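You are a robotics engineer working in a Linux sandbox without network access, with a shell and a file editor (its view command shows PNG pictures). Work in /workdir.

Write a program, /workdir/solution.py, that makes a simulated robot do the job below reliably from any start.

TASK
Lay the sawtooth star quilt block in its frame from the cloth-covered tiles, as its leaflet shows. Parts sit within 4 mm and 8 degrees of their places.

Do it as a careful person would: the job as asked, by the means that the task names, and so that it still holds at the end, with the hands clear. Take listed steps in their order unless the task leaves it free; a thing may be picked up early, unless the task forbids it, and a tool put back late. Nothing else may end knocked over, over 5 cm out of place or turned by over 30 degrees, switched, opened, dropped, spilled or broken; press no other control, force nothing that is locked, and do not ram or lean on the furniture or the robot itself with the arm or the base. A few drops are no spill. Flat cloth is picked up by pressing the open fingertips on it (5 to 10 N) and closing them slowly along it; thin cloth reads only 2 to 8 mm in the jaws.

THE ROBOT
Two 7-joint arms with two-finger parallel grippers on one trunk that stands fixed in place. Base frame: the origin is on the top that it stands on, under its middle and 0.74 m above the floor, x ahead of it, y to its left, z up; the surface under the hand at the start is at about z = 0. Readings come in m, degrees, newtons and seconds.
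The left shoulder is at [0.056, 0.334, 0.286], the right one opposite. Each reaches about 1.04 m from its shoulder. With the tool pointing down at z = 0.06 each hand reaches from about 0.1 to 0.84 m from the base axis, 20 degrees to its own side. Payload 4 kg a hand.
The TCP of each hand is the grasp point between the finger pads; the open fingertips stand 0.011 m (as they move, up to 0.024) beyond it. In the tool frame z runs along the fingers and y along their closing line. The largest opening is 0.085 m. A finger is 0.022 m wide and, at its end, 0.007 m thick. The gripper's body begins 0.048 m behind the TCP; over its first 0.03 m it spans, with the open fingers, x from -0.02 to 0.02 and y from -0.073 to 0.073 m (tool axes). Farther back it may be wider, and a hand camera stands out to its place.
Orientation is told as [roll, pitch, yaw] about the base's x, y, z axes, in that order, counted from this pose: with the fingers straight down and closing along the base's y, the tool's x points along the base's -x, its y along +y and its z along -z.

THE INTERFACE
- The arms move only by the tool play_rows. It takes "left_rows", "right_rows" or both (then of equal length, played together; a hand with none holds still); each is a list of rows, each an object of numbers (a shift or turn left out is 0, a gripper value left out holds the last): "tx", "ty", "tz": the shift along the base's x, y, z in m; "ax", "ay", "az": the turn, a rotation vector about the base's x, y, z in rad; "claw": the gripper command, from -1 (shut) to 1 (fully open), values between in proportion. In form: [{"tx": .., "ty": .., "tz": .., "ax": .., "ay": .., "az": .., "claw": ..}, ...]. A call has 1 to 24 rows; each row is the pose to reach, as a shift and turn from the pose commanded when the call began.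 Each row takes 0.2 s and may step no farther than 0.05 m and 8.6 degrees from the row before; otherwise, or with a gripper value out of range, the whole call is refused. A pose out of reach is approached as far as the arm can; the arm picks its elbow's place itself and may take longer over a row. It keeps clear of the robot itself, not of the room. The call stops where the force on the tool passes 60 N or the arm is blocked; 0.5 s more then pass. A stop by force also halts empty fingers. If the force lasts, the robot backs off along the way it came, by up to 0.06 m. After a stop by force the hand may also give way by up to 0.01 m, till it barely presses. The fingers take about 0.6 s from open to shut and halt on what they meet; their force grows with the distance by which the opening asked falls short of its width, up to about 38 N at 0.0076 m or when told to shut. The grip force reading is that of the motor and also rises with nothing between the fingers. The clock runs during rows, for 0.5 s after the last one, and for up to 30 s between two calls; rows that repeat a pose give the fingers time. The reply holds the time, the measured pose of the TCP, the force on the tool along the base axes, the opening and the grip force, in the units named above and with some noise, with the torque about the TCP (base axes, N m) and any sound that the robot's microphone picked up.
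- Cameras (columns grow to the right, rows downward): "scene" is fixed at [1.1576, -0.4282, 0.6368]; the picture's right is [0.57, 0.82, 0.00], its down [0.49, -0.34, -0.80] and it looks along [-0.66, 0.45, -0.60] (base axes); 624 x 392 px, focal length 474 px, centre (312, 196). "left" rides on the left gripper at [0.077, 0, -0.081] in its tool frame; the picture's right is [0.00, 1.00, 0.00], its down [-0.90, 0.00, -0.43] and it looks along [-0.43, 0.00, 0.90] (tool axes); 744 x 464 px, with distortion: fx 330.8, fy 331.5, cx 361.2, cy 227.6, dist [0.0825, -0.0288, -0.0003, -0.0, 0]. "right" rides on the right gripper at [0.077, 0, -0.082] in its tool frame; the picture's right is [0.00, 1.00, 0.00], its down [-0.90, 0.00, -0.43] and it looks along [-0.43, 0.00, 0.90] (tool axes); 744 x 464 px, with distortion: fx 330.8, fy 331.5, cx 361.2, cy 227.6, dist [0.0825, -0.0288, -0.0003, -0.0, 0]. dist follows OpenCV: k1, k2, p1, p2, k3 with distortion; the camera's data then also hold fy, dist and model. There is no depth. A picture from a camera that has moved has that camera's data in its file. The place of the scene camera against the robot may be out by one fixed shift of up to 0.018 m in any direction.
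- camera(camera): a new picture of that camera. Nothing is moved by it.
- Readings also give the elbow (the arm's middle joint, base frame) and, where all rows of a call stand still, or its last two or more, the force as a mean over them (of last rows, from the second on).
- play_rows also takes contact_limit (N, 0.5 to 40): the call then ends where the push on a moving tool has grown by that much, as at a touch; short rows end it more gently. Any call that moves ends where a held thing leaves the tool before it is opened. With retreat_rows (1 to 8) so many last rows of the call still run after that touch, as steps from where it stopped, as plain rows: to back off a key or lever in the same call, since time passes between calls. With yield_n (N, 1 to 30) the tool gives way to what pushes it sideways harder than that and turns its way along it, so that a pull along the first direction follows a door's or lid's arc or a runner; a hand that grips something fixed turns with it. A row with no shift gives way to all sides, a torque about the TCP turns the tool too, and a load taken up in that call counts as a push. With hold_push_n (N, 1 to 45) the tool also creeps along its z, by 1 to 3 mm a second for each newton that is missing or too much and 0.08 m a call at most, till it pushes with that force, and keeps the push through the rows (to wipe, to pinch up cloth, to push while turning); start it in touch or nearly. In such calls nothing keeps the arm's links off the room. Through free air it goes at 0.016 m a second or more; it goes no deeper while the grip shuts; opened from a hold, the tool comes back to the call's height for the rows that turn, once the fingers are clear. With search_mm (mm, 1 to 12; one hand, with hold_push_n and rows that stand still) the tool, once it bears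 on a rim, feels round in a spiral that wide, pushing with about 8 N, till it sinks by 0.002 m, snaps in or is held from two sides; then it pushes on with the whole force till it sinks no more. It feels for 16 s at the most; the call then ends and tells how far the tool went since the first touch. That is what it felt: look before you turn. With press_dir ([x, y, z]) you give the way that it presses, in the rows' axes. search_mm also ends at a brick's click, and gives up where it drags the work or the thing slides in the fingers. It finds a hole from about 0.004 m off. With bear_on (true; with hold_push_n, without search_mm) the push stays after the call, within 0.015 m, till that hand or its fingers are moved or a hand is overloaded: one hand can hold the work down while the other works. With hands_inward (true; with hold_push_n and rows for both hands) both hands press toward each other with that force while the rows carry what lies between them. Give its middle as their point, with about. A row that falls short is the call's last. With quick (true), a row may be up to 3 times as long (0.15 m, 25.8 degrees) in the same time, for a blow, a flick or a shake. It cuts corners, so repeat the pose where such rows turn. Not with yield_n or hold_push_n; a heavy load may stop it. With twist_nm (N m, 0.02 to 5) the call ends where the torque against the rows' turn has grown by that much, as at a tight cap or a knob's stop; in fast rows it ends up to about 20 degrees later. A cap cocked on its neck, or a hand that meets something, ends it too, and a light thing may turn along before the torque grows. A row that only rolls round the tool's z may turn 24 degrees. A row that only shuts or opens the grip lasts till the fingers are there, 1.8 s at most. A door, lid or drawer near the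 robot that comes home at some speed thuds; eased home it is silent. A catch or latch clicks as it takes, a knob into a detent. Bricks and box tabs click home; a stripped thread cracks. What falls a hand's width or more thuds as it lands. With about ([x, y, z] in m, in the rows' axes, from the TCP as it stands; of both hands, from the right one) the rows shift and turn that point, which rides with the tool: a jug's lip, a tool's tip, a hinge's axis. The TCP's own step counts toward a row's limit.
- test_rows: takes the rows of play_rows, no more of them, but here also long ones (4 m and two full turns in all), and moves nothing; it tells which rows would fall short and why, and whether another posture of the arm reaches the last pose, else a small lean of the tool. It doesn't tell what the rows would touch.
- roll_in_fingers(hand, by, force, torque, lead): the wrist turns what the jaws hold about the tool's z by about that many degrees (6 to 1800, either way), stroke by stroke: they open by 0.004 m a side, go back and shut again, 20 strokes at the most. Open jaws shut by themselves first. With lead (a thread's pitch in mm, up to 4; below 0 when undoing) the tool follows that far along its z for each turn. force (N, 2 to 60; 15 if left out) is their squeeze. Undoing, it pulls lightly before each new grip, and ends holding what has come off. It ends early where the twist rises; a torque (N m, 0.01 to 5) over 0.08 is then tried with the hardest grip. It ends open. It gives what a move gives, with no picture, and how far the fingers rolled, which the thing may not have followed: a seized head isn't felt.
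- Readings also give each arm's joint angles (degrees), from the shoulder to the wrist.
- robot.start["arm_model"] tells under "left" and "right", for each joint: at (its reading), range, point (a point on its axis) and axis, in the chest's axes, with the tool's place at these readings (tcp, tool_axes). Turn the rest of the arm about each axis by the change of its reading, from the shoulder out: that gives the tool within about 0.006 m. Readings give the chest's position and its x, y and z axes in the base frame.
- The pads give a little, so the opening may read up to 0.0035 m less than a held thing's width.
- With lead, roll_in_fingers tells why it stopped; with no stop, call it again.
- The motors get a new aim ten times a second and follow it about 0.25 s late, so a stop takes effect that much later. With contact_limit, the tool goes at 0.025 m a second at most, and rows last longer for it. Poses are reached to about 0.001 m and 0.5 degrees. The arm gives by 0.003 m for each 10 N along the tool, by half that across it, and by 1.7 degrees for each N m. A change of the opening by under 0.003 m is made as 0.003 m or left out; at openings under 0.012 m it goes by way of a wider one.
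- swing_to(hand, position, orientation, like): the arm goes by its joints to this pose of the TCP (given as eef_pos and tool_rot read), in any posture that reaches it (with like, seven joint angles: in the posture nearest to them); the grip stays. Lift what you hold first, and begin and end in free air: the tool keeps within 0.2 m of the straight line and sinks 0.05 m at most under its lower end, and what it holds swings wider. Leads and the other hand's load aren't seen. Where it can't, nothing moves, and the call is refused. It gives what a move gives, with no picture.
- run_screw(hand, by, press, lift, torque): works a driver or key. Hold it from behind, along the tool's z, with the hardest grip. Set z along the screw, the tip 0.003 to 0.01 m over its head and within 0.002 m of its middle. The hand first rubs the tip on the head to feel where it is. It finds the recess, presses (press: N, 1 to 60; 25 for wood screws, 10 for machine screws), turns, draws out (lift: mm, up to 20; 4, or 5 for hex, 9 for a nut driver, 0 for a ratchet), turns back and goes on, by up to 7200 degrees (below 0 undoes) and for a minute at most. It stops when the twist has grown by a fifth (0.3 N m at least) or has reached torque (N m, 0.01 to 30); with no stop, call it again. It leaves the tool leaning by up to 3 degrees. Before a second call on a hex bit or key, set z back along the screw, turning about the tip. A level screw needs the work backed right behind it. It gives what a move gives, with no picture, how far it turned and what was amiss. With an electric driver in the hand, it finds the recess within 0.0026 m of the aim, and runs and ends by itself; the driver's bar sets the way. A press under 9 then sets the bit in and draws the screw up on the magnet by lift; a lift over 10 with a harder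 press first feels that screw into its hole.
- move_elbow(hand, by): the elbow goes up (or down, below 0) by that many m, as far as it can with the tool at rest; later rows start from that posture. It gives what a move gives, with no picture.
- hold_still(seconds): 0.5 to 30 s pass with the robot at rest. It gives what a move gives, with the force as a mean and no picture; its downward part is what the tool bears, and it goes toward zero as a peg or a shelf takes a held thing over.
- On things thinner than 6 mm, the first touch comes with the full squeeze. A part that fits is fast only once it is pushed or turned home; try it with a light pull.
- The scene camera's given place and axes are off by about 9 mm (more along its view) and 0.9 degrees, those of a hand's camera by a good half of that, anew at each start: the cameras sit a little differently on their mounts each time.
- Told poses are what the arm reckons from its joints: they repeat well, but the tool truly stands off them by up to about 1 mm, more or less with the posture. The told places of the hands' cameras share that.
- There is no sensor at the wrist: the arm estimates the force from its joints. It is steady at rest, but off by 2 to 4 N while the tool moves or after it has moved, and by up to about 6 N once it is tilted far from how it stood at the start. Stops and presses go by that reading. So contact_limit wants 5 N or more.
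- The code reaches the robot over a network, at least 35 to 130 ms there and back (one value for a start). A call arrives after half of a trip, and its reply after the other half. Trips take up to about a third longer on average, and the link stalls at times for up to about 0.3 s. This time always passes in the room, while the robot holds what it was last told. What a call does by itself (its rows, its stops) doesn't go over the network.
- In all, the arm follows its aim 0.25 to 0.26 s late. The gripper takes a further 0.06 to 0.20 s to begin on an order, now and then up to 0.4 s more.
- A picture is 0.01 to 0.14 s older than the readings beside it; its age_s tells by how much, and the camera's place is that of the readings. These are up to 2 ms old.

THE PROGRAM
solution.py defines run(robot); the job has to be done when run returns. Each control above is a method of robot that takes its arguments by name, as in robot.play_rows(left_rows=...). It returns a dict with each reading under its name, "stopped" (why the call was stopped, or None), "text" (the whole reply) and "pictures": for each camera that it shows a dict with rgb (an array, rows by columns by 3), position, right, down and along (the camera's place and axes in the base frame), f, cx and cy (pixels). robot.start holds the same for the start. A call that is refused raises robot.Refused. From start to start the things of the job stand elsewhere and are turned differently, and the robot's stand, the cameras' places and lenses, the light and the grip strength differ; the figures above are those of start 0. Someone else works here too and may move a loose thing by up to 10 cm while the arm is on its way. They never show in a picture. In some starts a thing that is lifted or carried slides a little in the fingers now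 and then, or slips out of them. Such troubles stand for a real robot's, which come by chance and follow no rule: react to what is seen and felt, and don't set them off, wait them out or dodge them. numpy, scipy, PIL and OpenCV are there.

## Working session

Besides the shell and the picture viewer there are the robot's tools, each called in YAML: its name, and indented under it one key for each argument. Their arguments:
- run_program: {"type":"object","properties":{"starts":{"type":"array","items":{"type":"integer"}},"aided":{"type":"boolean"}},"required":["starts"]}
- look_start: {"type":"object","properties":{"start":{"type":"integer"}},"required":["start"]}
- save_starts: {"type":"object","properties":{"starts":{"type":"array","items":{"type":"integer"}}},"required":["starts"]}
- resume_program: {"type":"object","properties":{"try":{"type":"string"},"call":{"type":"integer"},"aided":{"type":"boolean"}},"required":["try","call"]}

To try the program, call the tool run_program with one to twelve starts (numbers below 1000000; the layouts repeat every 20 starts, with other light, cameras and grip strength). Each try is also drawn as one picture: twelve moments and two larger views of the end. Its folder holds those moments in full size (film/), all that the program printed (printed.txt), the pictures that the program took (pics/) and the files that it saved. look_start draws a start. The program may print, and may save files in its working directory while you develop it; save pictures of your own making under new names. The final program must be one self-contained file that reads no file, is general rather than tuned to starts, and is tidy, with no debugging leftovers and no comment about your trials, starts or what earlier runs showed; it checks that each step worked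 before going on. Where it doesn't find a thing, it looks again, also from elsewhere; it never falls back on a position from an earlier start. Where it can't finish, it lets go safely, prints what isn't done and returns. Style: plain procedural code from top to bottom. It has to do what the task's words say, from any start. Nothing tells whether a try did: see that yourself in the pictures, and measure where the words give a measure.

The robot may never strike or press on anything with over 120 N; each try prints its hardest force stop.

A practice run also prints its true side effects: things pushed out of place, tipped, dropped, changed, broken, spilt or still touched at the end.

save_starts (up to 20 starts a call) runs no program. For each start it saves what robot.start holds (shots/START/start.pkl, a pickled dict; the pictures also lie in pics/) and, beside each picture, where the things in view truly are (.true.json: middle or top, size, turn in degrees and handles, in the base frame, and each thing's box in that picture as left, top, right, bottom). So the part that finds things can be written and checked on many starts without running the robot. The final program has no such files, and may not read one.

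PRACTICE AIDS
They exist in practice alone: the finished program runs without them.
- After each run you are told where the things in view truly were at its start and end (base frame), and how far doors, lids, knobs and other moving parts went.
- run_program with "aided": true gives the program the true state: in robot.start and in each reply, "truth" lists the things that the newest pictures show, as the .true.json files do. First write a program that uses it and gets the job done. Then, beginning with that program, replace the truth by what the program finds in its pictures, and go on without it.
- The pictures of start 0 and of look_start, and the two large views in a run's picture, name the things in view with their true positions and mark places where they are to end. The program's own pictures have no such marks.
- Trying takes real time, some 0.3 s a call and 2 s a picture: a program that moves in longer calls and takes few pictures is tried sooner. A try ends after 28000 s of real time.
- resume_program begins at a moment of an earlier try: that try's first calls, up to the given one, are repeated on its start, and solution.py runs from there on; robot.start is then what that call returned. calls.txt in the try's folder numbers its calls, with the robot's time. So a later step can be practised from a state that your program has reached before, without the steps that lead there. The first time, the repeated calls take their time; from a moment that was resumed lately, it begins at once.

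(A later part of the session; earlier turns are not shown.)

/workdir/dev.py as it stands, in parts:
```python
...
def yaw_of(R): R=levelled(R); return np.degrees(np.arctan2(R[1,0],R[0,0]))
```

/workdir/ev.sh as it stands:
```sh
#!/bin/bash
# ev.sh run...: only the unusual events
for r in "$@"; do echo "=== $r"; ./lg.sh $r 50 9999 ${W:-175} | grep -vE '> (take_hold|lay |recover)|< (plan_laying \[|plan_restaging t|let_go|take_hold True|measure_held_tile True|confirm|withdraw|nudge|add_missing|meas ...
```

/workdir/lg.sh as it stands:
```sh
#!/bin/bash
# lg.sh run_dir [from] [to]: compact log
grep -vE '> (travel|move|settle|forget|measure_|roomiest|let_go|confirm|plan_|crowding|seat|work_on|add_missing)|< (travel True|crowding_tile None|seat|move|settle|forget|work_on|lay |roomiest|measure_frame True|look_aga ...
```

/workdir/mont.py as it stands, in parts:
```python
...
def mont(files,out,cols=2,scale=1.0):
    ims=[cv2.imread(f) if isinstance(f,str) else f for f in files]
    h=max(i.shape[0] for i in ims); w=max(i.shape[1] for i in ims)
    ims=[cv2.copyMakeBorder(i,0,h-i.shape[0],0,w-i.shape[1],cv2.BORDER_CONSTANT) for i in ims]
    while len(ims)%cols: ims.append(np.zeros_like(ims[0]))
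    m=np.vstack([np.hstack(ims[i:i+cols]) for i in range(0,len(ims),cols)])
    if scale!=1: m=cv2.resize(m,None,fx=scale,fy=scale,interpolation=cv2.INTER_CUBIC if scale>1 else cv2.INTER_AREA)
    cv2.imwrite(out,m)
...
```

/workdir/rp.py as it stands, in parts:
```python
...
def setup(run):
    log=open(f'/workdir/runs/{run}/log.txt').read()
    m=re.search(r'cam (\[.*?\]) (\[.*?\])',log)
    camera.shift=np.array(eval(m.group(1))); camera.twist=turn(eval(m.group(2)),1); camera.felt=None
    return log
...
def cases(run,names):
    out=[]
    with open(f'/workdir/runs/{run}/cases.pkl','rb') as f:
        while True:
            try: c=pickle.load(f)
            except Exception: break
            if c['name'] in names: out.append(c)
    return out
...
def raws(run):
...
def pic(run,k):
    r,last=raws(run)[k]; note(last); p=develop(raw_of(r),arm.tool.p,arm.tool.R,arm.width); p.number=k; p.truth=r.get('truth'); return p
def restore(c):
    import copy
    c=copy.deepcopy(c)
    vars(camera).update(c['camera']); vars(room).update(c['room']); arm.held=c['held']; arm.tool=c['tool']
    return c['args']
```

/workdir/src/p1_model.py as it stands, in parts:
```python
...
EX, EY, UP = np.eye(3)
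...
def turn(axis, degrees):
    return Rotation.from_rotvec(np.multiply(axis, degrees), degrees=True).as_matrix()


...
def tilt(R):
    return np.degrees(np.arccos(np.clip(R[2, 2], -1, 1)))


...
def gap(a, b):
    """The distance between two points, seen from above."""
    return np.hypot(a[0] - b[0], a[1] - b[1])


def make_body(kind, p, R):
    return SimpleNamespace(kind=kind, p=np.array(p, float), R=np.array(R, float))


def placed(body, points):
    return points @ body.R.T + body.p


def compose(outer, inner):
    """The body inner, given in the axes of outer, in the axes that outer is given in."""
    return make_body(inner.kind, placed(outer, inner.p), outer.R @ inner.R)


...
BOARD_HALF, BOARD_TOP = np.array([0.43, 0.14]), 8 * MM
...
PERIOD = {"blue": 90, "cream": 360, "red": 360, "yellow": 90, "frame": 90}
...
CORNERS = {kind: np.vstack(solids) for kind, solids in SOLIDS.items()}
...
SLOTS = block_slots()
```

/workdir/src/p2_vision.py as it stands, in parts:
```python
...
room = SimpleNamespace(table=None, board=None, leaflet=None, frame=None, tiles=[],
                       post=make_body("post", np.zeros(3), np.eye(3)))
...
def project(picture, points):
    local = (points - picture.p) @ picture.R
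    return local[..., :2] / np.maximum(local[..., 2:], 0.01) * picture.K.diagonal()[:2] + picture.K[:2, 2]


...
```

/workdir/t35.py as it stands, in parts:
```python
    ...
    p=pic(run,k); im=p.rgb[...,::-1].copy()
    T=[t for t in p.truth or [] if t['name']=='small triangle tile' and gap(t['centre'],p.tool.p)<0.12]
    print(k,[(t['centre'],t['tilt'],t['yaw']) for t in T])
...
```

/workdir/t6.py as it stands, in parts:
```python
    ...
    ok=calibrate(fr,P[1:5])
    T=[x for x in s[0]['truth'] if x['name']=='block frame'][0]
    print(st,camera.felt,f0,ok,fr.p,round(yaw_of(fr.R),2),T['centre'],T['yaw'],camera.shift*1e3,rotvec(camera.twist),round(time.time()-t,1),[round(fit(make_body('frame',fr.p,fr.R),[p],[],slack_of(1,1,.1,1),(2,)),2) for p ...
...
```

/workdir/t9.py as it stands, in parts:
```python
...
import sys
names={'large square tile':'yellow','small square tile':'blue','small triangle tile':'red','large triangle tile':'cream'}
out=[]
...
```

```bash
cd /workdir; cat > fin.py <<'E'
import sys
exec(open('rp.py').read())
names={'large square tile':'yellow','small square tile':'blue','small triangle tile':'red','large triangle tile':'cream'}
def mid(b): return placed(b,(CORNERS[b.kind].min(0)+CORNERS[b.kind].max(0))/2)
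ims=[]
for run in sys.argv[1:]:
    log=open(f'runs/{run}/log.txt').read()
    own=[]
    for m in re.finditer(r'inframe (\w+)\(([-\d.]+),([-\d.]+),([-\d.]+) yaw([-\d.]+) tilt([\d.]+)',log[log.rfind('END'):]):
        k=m.group(1); x,y,z,a,t=map(float,m.groups()[1:])
        s=min((s for s in SLOTS if s.kind==k),key=lambda s:gap(s.p*1e3,(x,y)))
        own.append((gap(s.p*1e3,(x,y)),abs((a-yaw_of(s.R)+PERIOD[k]/2)%PERIOD[k]-PERIOD[k]/2),t,id(s)))
    own=np.array(own); R=raws(run); last=max(R); T=[]
    for k in (last,):
        tr=R[k][0].get('truth') or []
        F=[t for t in tr if t['name']=='block frame']
        if not F: continue
        fr=make_body('frame',[*F[0]['centre'][:2],BOARD_TOP],turn(UP,F[0]['yaw']))
        for t in tr:
            if t['name'] in names:
                kd=names[t['name']]; s=min((compose(fr,s) for s in SLOTS if s.kind==kd),key=lambda s:gap(mid(s),t['centre']))
                T.append((gap(mid(s),t['centre'])*1e3,abs((t['yaw']-yaw_of(s.R)+PERIOD[kd]/2)%PERIOD[kd]-PERIOD[kd]/2),t['tilt']))
    print(run,'own',len(set(own[:,3])),own[:,:3].max(0).round(1),'truth',len(T),np.max(T,0).round(1) if T else '')
    restore(cases(run,['measure_block'])[-1]); p=pic(run,last); u=project(p,room.frame.p)
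    im=cv2.resize(cv2.getRectSubPix(p.rgb[...,::-1].copy(),(380,380),(float(u[0]),float(u[1]))),(360,360)); cv2.putText(im,run,(5,20),0,0.6,(255,255,0),2); ims.append(im)
mont(ims,'v/a.png',min(len(ims),4 if len(ims)!=10 else 5))
E
python fin.py 009_start{0,10,11,12,14,18}; python fin.py $(ls runs | grep ^010); W=150 ./ev.sh $(ls runs | grep ^010)
```

```text
009_start0 own 17 [2.  0.5 0. ] truth 15 [1.5 1.  0. ]
009_start10 own 17 [1.9 1.1 0. ] truth 15 [2.1 1.  0. ]
009_start11 own 17 [1.8 0.5 0. ] truth 15 [2.4 1.  0. ]
009_start12 own 17 [2.4 1.3 0. ] truth 15 [2.1 1.  0. ]
009_start14 own 17 [2.3 1.2 0. ] truth 15 [2.5 1.  0. ]
009_start18 own 17 [2.2 0.9 0. ] truth 15 [2.4 1.  0. ]
010_start101 own 17 [2.2 0.3 0. ] truth 15 [1.5 0.  0. ]
010_start102 own 17 [2.1 0.5 0. ] truth 15 [2.1 0.  0. ]
010_start103 own 17 [1.9 0.7 0. ] truth 15 [1.5 1.  0. ]
010_start104 own 17 [1.9 1.4 0. ] truth 15 [2.4 1.  0. ]
010_start109 own 17 [2.  0.5 0. ] truth 15 [2.4 0.  0. ]
010_start113 own 17 [2.2 0.9 0.7] truth 15 [2.4 1.  0. ]
010_start115 own 17 [1.8 0.5 0. ] truth 15 [2.1 0.  0. ]
010_start116 own 17 [2.3 0.8 0. ] truth 15 [2.9 1.  0. ]
010_start117 own 17 [2.6 0.7 0.7] truth 15 [2.6 1.  0. ]
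010_start119 own 17 [1.9 3.  0. ] truth 15 [2.2 3.  0. ]
=== 010_start101
[ 169.2 n 131 pic 33] < plan_laying None 
[ 179.7 n 137 pic 34] > set_down
[ 214.5 n 159 pic 39] < plan_laying None 
[ 224.8 n 165 pic 40] > set_down
=== 010_start102
[ 156.7 n 103 pic 27] > inspect cream(791.2,142.6,8.0 yaw-98.1 tilt0.0 q0.69)
[ 209.6 n 137 pic 35] < plan_laying None 
[ 220.4 n 143 pic 36] > set_down
[ 344.5 n 230 pic 54] stop: stopped in row 9 (right hand): the held thing left the tool; the commanded pose is now the measured one F [-1.3, 0.3, 1.5]
[ 350.0 n 233 pic 54] > look_again [0.4259, -0.0522, 0.0703]
[ 366.5 n 247 pic 57] stop: stopped in row 10 (right hand): the held thing left the tool; the commanded pose is now the measured one F [-0.2, -0.5, 1.
[ 372.2 n 250 pic 57] > look_again [0.4685, 0.0371, 0.0667]
[ 376.9 n 256 pic 59] > inspect red(375.2,8.0,18.8 yaw-16.5 tilt90.6 q0.89)
[ 388.7 n 265 pic 62] < plan_laying None 
[ 409.7 n 271 pic 63] > set_down
[ 509.2 n 336 pic 77] > inspect red(96.5,163.0,11.0 yaw117.4 tilt88.2 q0.93)
[ 519.7 n 345 pic 80] < plan_laying None 
[ 540.4 n 352 pic 81] > set_down
[ 572.3 n 373 pic 86] > inspect yellow(715.6,90.2,8.0 yaw5.9 tilt0.0 q0.68)
[ 619.3 n 408 pic 95] > inspect blue(484.5,121.0,24.2 yaw10.8 tilt178.2 q0.78)
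[ 633.0 n 417 pic 98] < plan_laying None 
[ 633.0 n 417 pic 98] < plan_restaging None 
[ 641.8 n 419 pic 98] > look_again [0.5197, 0.0597, 0.0628]
[ 646.1 n 425 pic100] > inspect blue(484.3,120.7,23.9 yaw101.0 tilt179.7 q0.00)
=== 010_start103
=== 010_start104
[ 163.9 n 103 pic 27] > inspect cream(715.1,-16.8,8.0 yaw-6.4 tilt0.0 q0.63)
[ 318.3 n 185 pic 45] > inspect red(391.1,33.1,8.0 yaw20.8 tilt0.0 q0.69)
[ 347.5 n 208 pic 51] > inspect red(250.1,91.7,8.0 yaw-53.3 tilt0.0 q0.68)
[ 424.4 n 261 pic 63] > inspect red(253.0,-39.5,8.0 yaw-3.5 tilt0.0 q0.66)
=== 010_start109
[ 284.1 n 193 pic 46] ! take_hold Setback: the fingers did not shut on the tile as they should
[ 288.4 n 197 pic 46] > look_again [0.3918, 0.0331, 0.0185]
=== 010_start113
[ 76.4 n 61 pic 18] > look_again [0.4818, 0.0926, 0.015]
[ 90.7 n 72 pic 21] ! take_hold Setback: the fingers did not shut on the tile as they should
[ 94.9 n 76 pic 21] > look_again [0.323, 0.1103, 0.0196]
[ 204.4 n 154 pic 38] < plan_laying None 
[ 215.3 n 160 pic 39] > set_down
=== 010_start115
[ 207.4 n 145 pic 36] < plan_laying None 
[ 219.4 n 151 pic 37] > set_down
=== 010_start116
[ 204.7 n 145 pic 36] < plan_laying None 
[ 210.1 n 148 pic 37] > look_again [0.9389, 0.065, 0.008]
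[ 211.7 n 151 pic 38] < take_hold False cream(938.9,65.0,8.0 yaw-49.7 tilt0.0 q0.00) 
[ 211.7 n 151 pic 38] < plan_laying None 
[ 225.7 n 158 pic 39] > set_down
[ 236.2 n 165 pic 41] > look_again [0.4907, -0.1791, 0.0]
[ 413.8 n 285 pic 67] < plan_laying None 
[ 424.9 n 291 pic 68] > set_down
=== 010_start117
[ 138.2 n 87 pic 24] > inspect blue(229.5,130.2,8.0 yaw44.7 tilt0.0 q0.68)
[ 166.8 n 110 pic 30] > inspect blue(104.6,143.0,7.3 yaw55.6 tilt16.6 q0.56)
[ 186.8 n 127 pic 34] stop: stopped in row 21 (right hand): the held thing left the tool; the commanded pose is now the measured one F [1.1, 0.2, 0.0]
[ 194.9 n 130 pic 34] > look_again [0.5964, 0.0905, 0.0697]
[ 221.0 n 150 pic 39] > inspect cream(816.5,188.1,5.1 yaw151.0 tilt15.0 q0.59)
[ 223.6 n 153 pic 40] < plan_laying None 
[ 232.4 n 159 pic 41] > set_down
[ 264.2 n 181 pic 46] > inspect cream(828.7,-9.9,21.6 yaw-173.5 tilt147.1 q0.57)
[ 279.6 n 191 pic 49] > inspect cream(902.6,-109.3,6.7 yaw-63.9 tilt9.7 q0.68)
[ 370.4 n 254 pic 63] > inspect red(323.1,32.7,8.0 yaw13.2 tilt0.0 q0.66)
[ 419.8 n 291 pic 72] > inspect red(378.3,-177.7,0.0 yaw-108.3 tilt0.0 q0.52)
[ 447.9 n 314 pic 78] > inspect red(253.8,32.4,8.0 yaw6.6 tilt0.0 q0.61)
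[ 477.1 n 337 pic 84] > inspect red(185.2,32.9,8.0 yaw-0.4 tilt0.0 q0.59)
[ 510.3 n 360 pic 90] > inspect red(148.2,-31.4,8.0 yaw-116.0 tilt0.0 q0.66)
[ 542.1 n 383 pic 96] > inspect red(168.0,-118.6,0.0 yaw-99.3 tilt0.0 q0.57)
=== 010_start119
[ 202.7 n 145 pic 36] < plan_laying None 
[ 213.1 n 151 pic 37] > set_down
```

View /workdir/v/a.png

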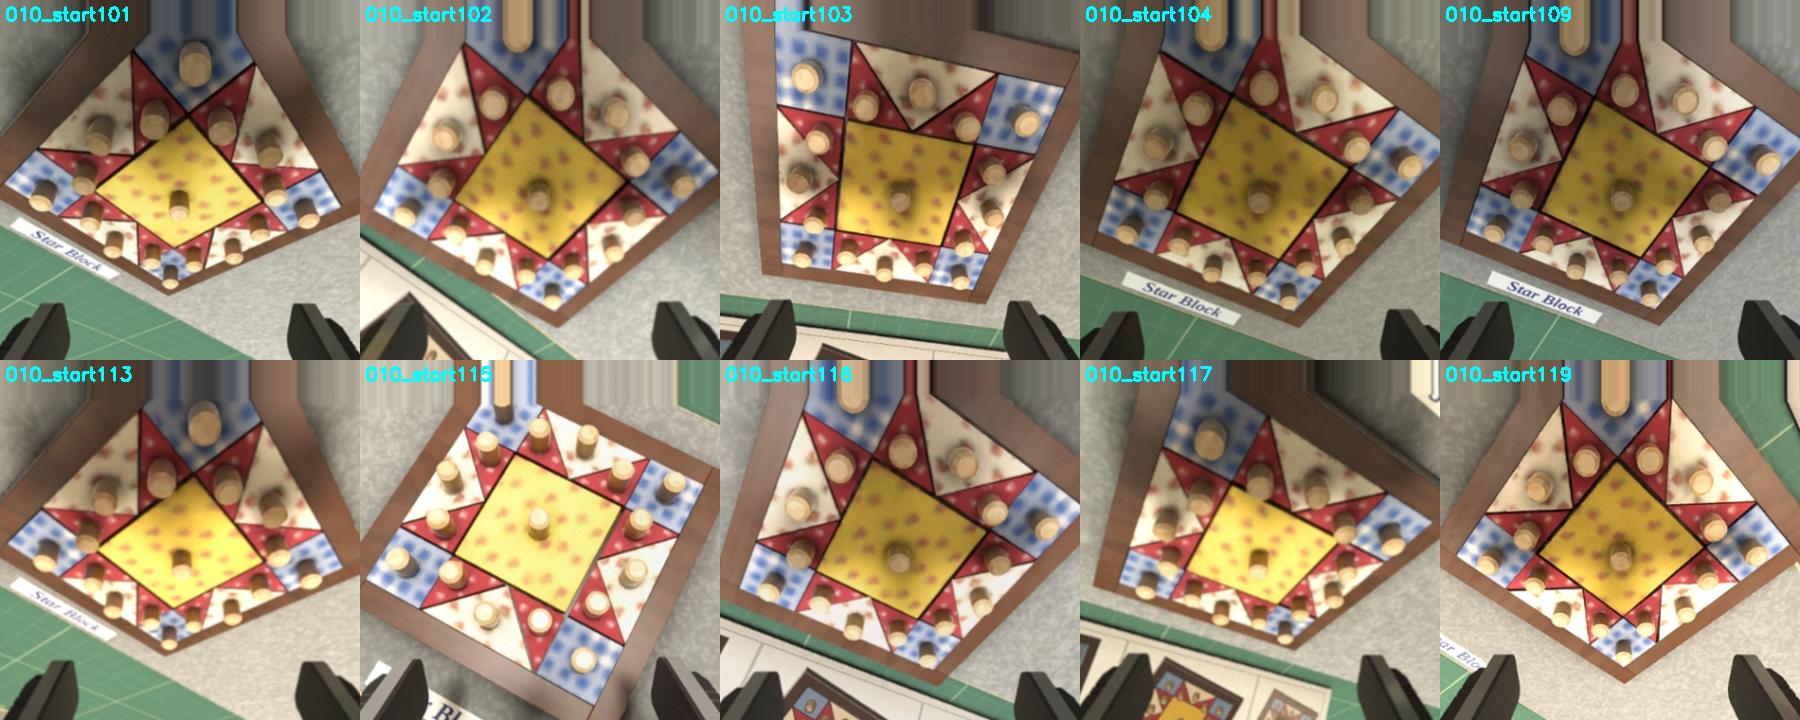

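```bash
cd /workdir && wc -l src/*.py && cat build.sh && cat src/p1_model.py
```

```text
  176 src/p1_model.py
  598 src/p2_vision.py
  237 src/p3_motion.py
  640 src/p4_task.py
 1651 total
#!/bin/bash
# build.sh [final]
cd /workdir
if [ "$1" = final ]; then cat src/p*.py > solution.py; else cat src/p*.py tail.py > solution.py; fi
python -c "import ast;ast.parse(open('solution.py').read())" && wc -l solution.py
"""Lays the sawtooth star quilt block in its frame, with the right arm and its hand camera.

Lengths are in metres and angles in degrees. A body (the frame, a tile, the leaflet) has a kind,
a position p and a rotation R; a tile's origin lies in its bottom face, on the axis of its knob.
"""
from itertools import islice, product
from types import SimpleNamespace

import cv2
import numpy as np
from scipy.linalg import block_diag
from scipy.spatial import ConvexHull
from scipy.spatial.transform import Rotation

MM = 0.001
EX, EY, UP = np.eye(3)


# ---------------------------------------------------------------- geometry

def unit(v):
    return v / (np.linalg.norm(v, axis=-1, keepdims=True) + 1e-12)


def turn(axis, degrees):
    return Rotation.from_rotvec(np.multiply(axis, degrees), degrees=True).as_matrix()


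def rotvec(R):
    return Rotation.from_matrix(R).as_rotvec(degrees=True)


def angle(R):
    return np.degrees(np.arccos(np.clip((np.trace(R) - 1) / 2, -1, 1)))


def tilt(R):
    return np.degrees(np.arccos(np.clip(R[2, 2], -1, 1)))


def levelled(R):
    """The nearest rotation whose z axis points up."""
    return turn(unit(np.cross(R[:, 2], UP)), tilt(R)) @ R


def gap(a, b):
    """The distance between two points, seen from above."""
    return np.hypot(a[0] - b[0], a[1] - b[1])


def make_body(kind, p, R):
    return SimpleNamespace(kind=kind, p=np.array(p, float), R=np.array(R, float))


def placed(body, points):
    return points @ body.R.T + body.p


def compose(outer, inner):
    """The body inner, given in the axes of outer, in the axes that outer is given in."""
    return make_body(inner.kind, placed(outer, inner.p), outer.R @ inner.R)


def relative(outer, body):
    return make_body(body.kind, (body.p - outer.p) @ outer.R, outer.R.T @ body.R)


def shifted(body, shift):
    return make_body(body.kind, body.p + shift, body.R)


def corners_of(body):
    return placed(body, CORNERS[body.kind])


def prism(outline, low, high):
    return np.array([[x, y, z] for z in (low, high) for x, y in outline])


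def circle(radius, count=16):
    a = np.arange(count) * 2 * np.pi / count
    return radius * np.c_[np.cos(a), np.sin(a)]


def rim_points(outline, z, spacing):
    """Points along the sides of a level polygon, and the direction of the side at each."""
    points, directions = [], []
    for a, b in zip(outline, np.roll(outline, -1, axis=0)):
        count = int(np.ceil(np.linalg.norm(b - a) / spacing))
        points += [np.r_[a + (b - a) * (i + 0.5) / count, z] for i in range(count)]
        directions += [np.r_[unit(b - a), 0]] * count
    return np.array(points), np.array(directions)


# ---------------------------------------------------------------- the things of the job

PLATE, KNOB_TOP, KNOB_RADIUS, CHAMFER = 8 * MM, 26 * MM, 6.45 * MM, 2 * MM
FRAME_OUTER, FRAME_INNER, FRAME_FLOOR, FRAME_RIM = 92.4 * MM, 76.7 * MM, 7 * MM, 15 * MM
BOARD_HALF, BOARD_TOP = np.array([0.43, 0.14]), 8 * MM
CARD_HALF, CARD_LENGTH, CARD_LEAN, CARD_FOOT, CARD_DEPTH = 0.21, 0.297, 60, 6 * MM, 0.19

SQUARE = np.array([[-1, -1], [1, -1], [1, 1], [-1, 1]], float)
OUTLINE = {
    "blue": SQUARE * 18.6 * MM,
    "cream": (np.array([[-37, 0], [37, 0], [0, 37]]) - [0, 15.3]) * MM,
    "red": (np.array([[0, 0], [36.6, 0], [0, 36.6]]) - 10.7) * MM,
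    "yellow": SQUARE * 37.6 * MM,
}
COUNT = {"blue": 4, "cream": 4, "red": 8, "yellow": 1}
PERIOD = {"blue": 90, "cream": 360, "red": 360, "yellow": 90, "frame": 90}

KNOB = np.r_[prism(circle(KNOB_RADIUS), PLATE, KNOB_TOP - CHAMFER),
             prism(circle(KNOB_RADIUS - CHAMFER), KNOB_TOP - CHAMFER, KNOB_TOP)[16:]]
WALL = prism([(FRAME_INNER, -FRAME_OUTER), (FRAME_OUTER, -FRAME_OUTER),
              (FRAME_OUTER, FRAME_OUTER), (FRAME_INNER, FRAME_OUTER)], 0, FRAME_RIM)
CARD = make_body("card", CARD_FOOT * UP, turn(EX, CARD_LEAN))
CARD_OUTLINE = (SQUARE + [0, 1]) * [CARD_HALF, CARD_LENGTH / 2]

# Each kind is a set of convex solids, given by their corners.
SOLIDS = {kind: [prism(outline, 0, PLATE), KNOB] for kind, outline in OUTLINE.items()}
SOLIDS["frame"] = [WALL @ turn(UP, a).T for a in (0, 90, 180, 270)]
SOLIDS["frame"].append(prism(SQUARE * FRAME_OUTER, 0, FRAME_FLOOR))
SOLIDS["leaflet"] = [np.r_[placed(CARD, np.c_[CARD_OUTLINE, np.zeros(4)]),
                           np.c_[(SQUARE + [0, 1]) * [CARD_HALF, CARD_DEPTH / 2], np.zeros(4)]]]
SOLIDS["board"] = [prism(SQUARE * BOARD_HALF, 0, BOARD_TOP)]
SOLIDS["post"] = [prism(circle(0.06), 0, 0.12), prism(circle(0.045), 0.12, 0.5)]
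CORNERS = {kind: np.vstack(solids) for kind, solids in SOLIDS.items()}
PLANES = {kind: [np.unique(ConvexHull(s).equations.round(6), axis=0) for s in solids]
          for kind, solids in SOLIDS.items()}

# The sharp edges of each kind, as points and directions.
EDGES = {kind: np.hstack([rim_points(outline, z, 2.5 * MM) for z in (0, PLATE)])
         for kind, outline in OUTLINE.items()}
EDGES["frame"] = np.hstack([rim_points(SQUARE * half, z, 4 * MM) for half, z in (
    (FRAME_OUTER, 0), (FRAME_OUTER, FRAME_RIM), (FRAME_INNER, FRAME_RIM))])
EDGES["leaflet"] = np.array(rim_points(CARD_OUTLINE, 0, 4 * MM)) @ CARD.R.T + [[CARD.p], [0 * UP]]


def finger_reach(width):
    """How far the fingertips stand beyond the TCP at this opening."""
    return np.sqrt((57.2 * MM) ** 2 - (width / 2 - 5 * MM) ** 2) - 32.6 * MM


# Points that stand for each kind as an obstacle.
CLOUD = {kind: np.vstack([EDGES[kind][0], SOLIDS[kind][0]] +
                         [rim_points(outline * scale, z, 4 * MM)[0] for z in (0, PLATE) for scale in (0.5, 0.75)])
         for kind, outline in OUTLINE.items()}
KNOB_CLOUD = np.vstack([prism(circle(KNOB_RADIUS), z * MM, (z + 3) * MM) for z in (11, 18)] + [KNOB])
CLOUD = {kind: np.r_[cloud, KNOB_CLOUD] for kind, cloud in CLOUD.items()}
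CLOUD["frame"], CLOUD["leaflet"] = EDGES["frame"][0], EDGES["leaflet"][0]
CLOUD["board"] = rim_points(SQUARE * BOARD_HALF, BOARD_TOP, 5 * MM)[0]
CLOUD["post"] = np.vstack([prism(circle(0.06 if z < 0.12 else 0.045, 24), z, z + 0.01) for z in np.arange(0, 0.5, 0.02)])


def block_slots():
    """The places of the tiles in the frame's axes, in the leaflet's order.

    A slot's snug pose lies a little toward the frame's walls, which leaves room for later tiles.
    """
    cell = 38 * MM
    inradius = cell * (1 - np.sqrt(0.5))
    quarter = [("blue", -1.5 * cell, -1.5 * cell, 0, (-0.9, -0.9)),
               ("cream", 0, -2 * cell + np.sqrt(2) * inradius, 0, (0, -1.0)),
               ("red", inradius - cell, -inradius - cell, -90, (-0.7, -1.4)),
               ("red", cell - inradius, -inradius - cell, 180, (0.7, -1.4))]
    slots = []
    for kind, x, y, yaw, nudge in quarter + [("yellow", 0, 0, 0, (0, 0))]:
        for side in (0,) if kind == "yellow" else (0, 90, 180, 270):
            slot = make_body(kind, turn(UP, side) @ [x, y, FRAME_FLOOR], turn(UP, side + yaw))
            slot.snug = shifted(slot, turn(UP, side) @ [*nudge, 0] * MM)
            slot.nudges, slot.misses = 0, 0
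            slots.append(slot)
    return slots


SLOTS = block_slots()
```

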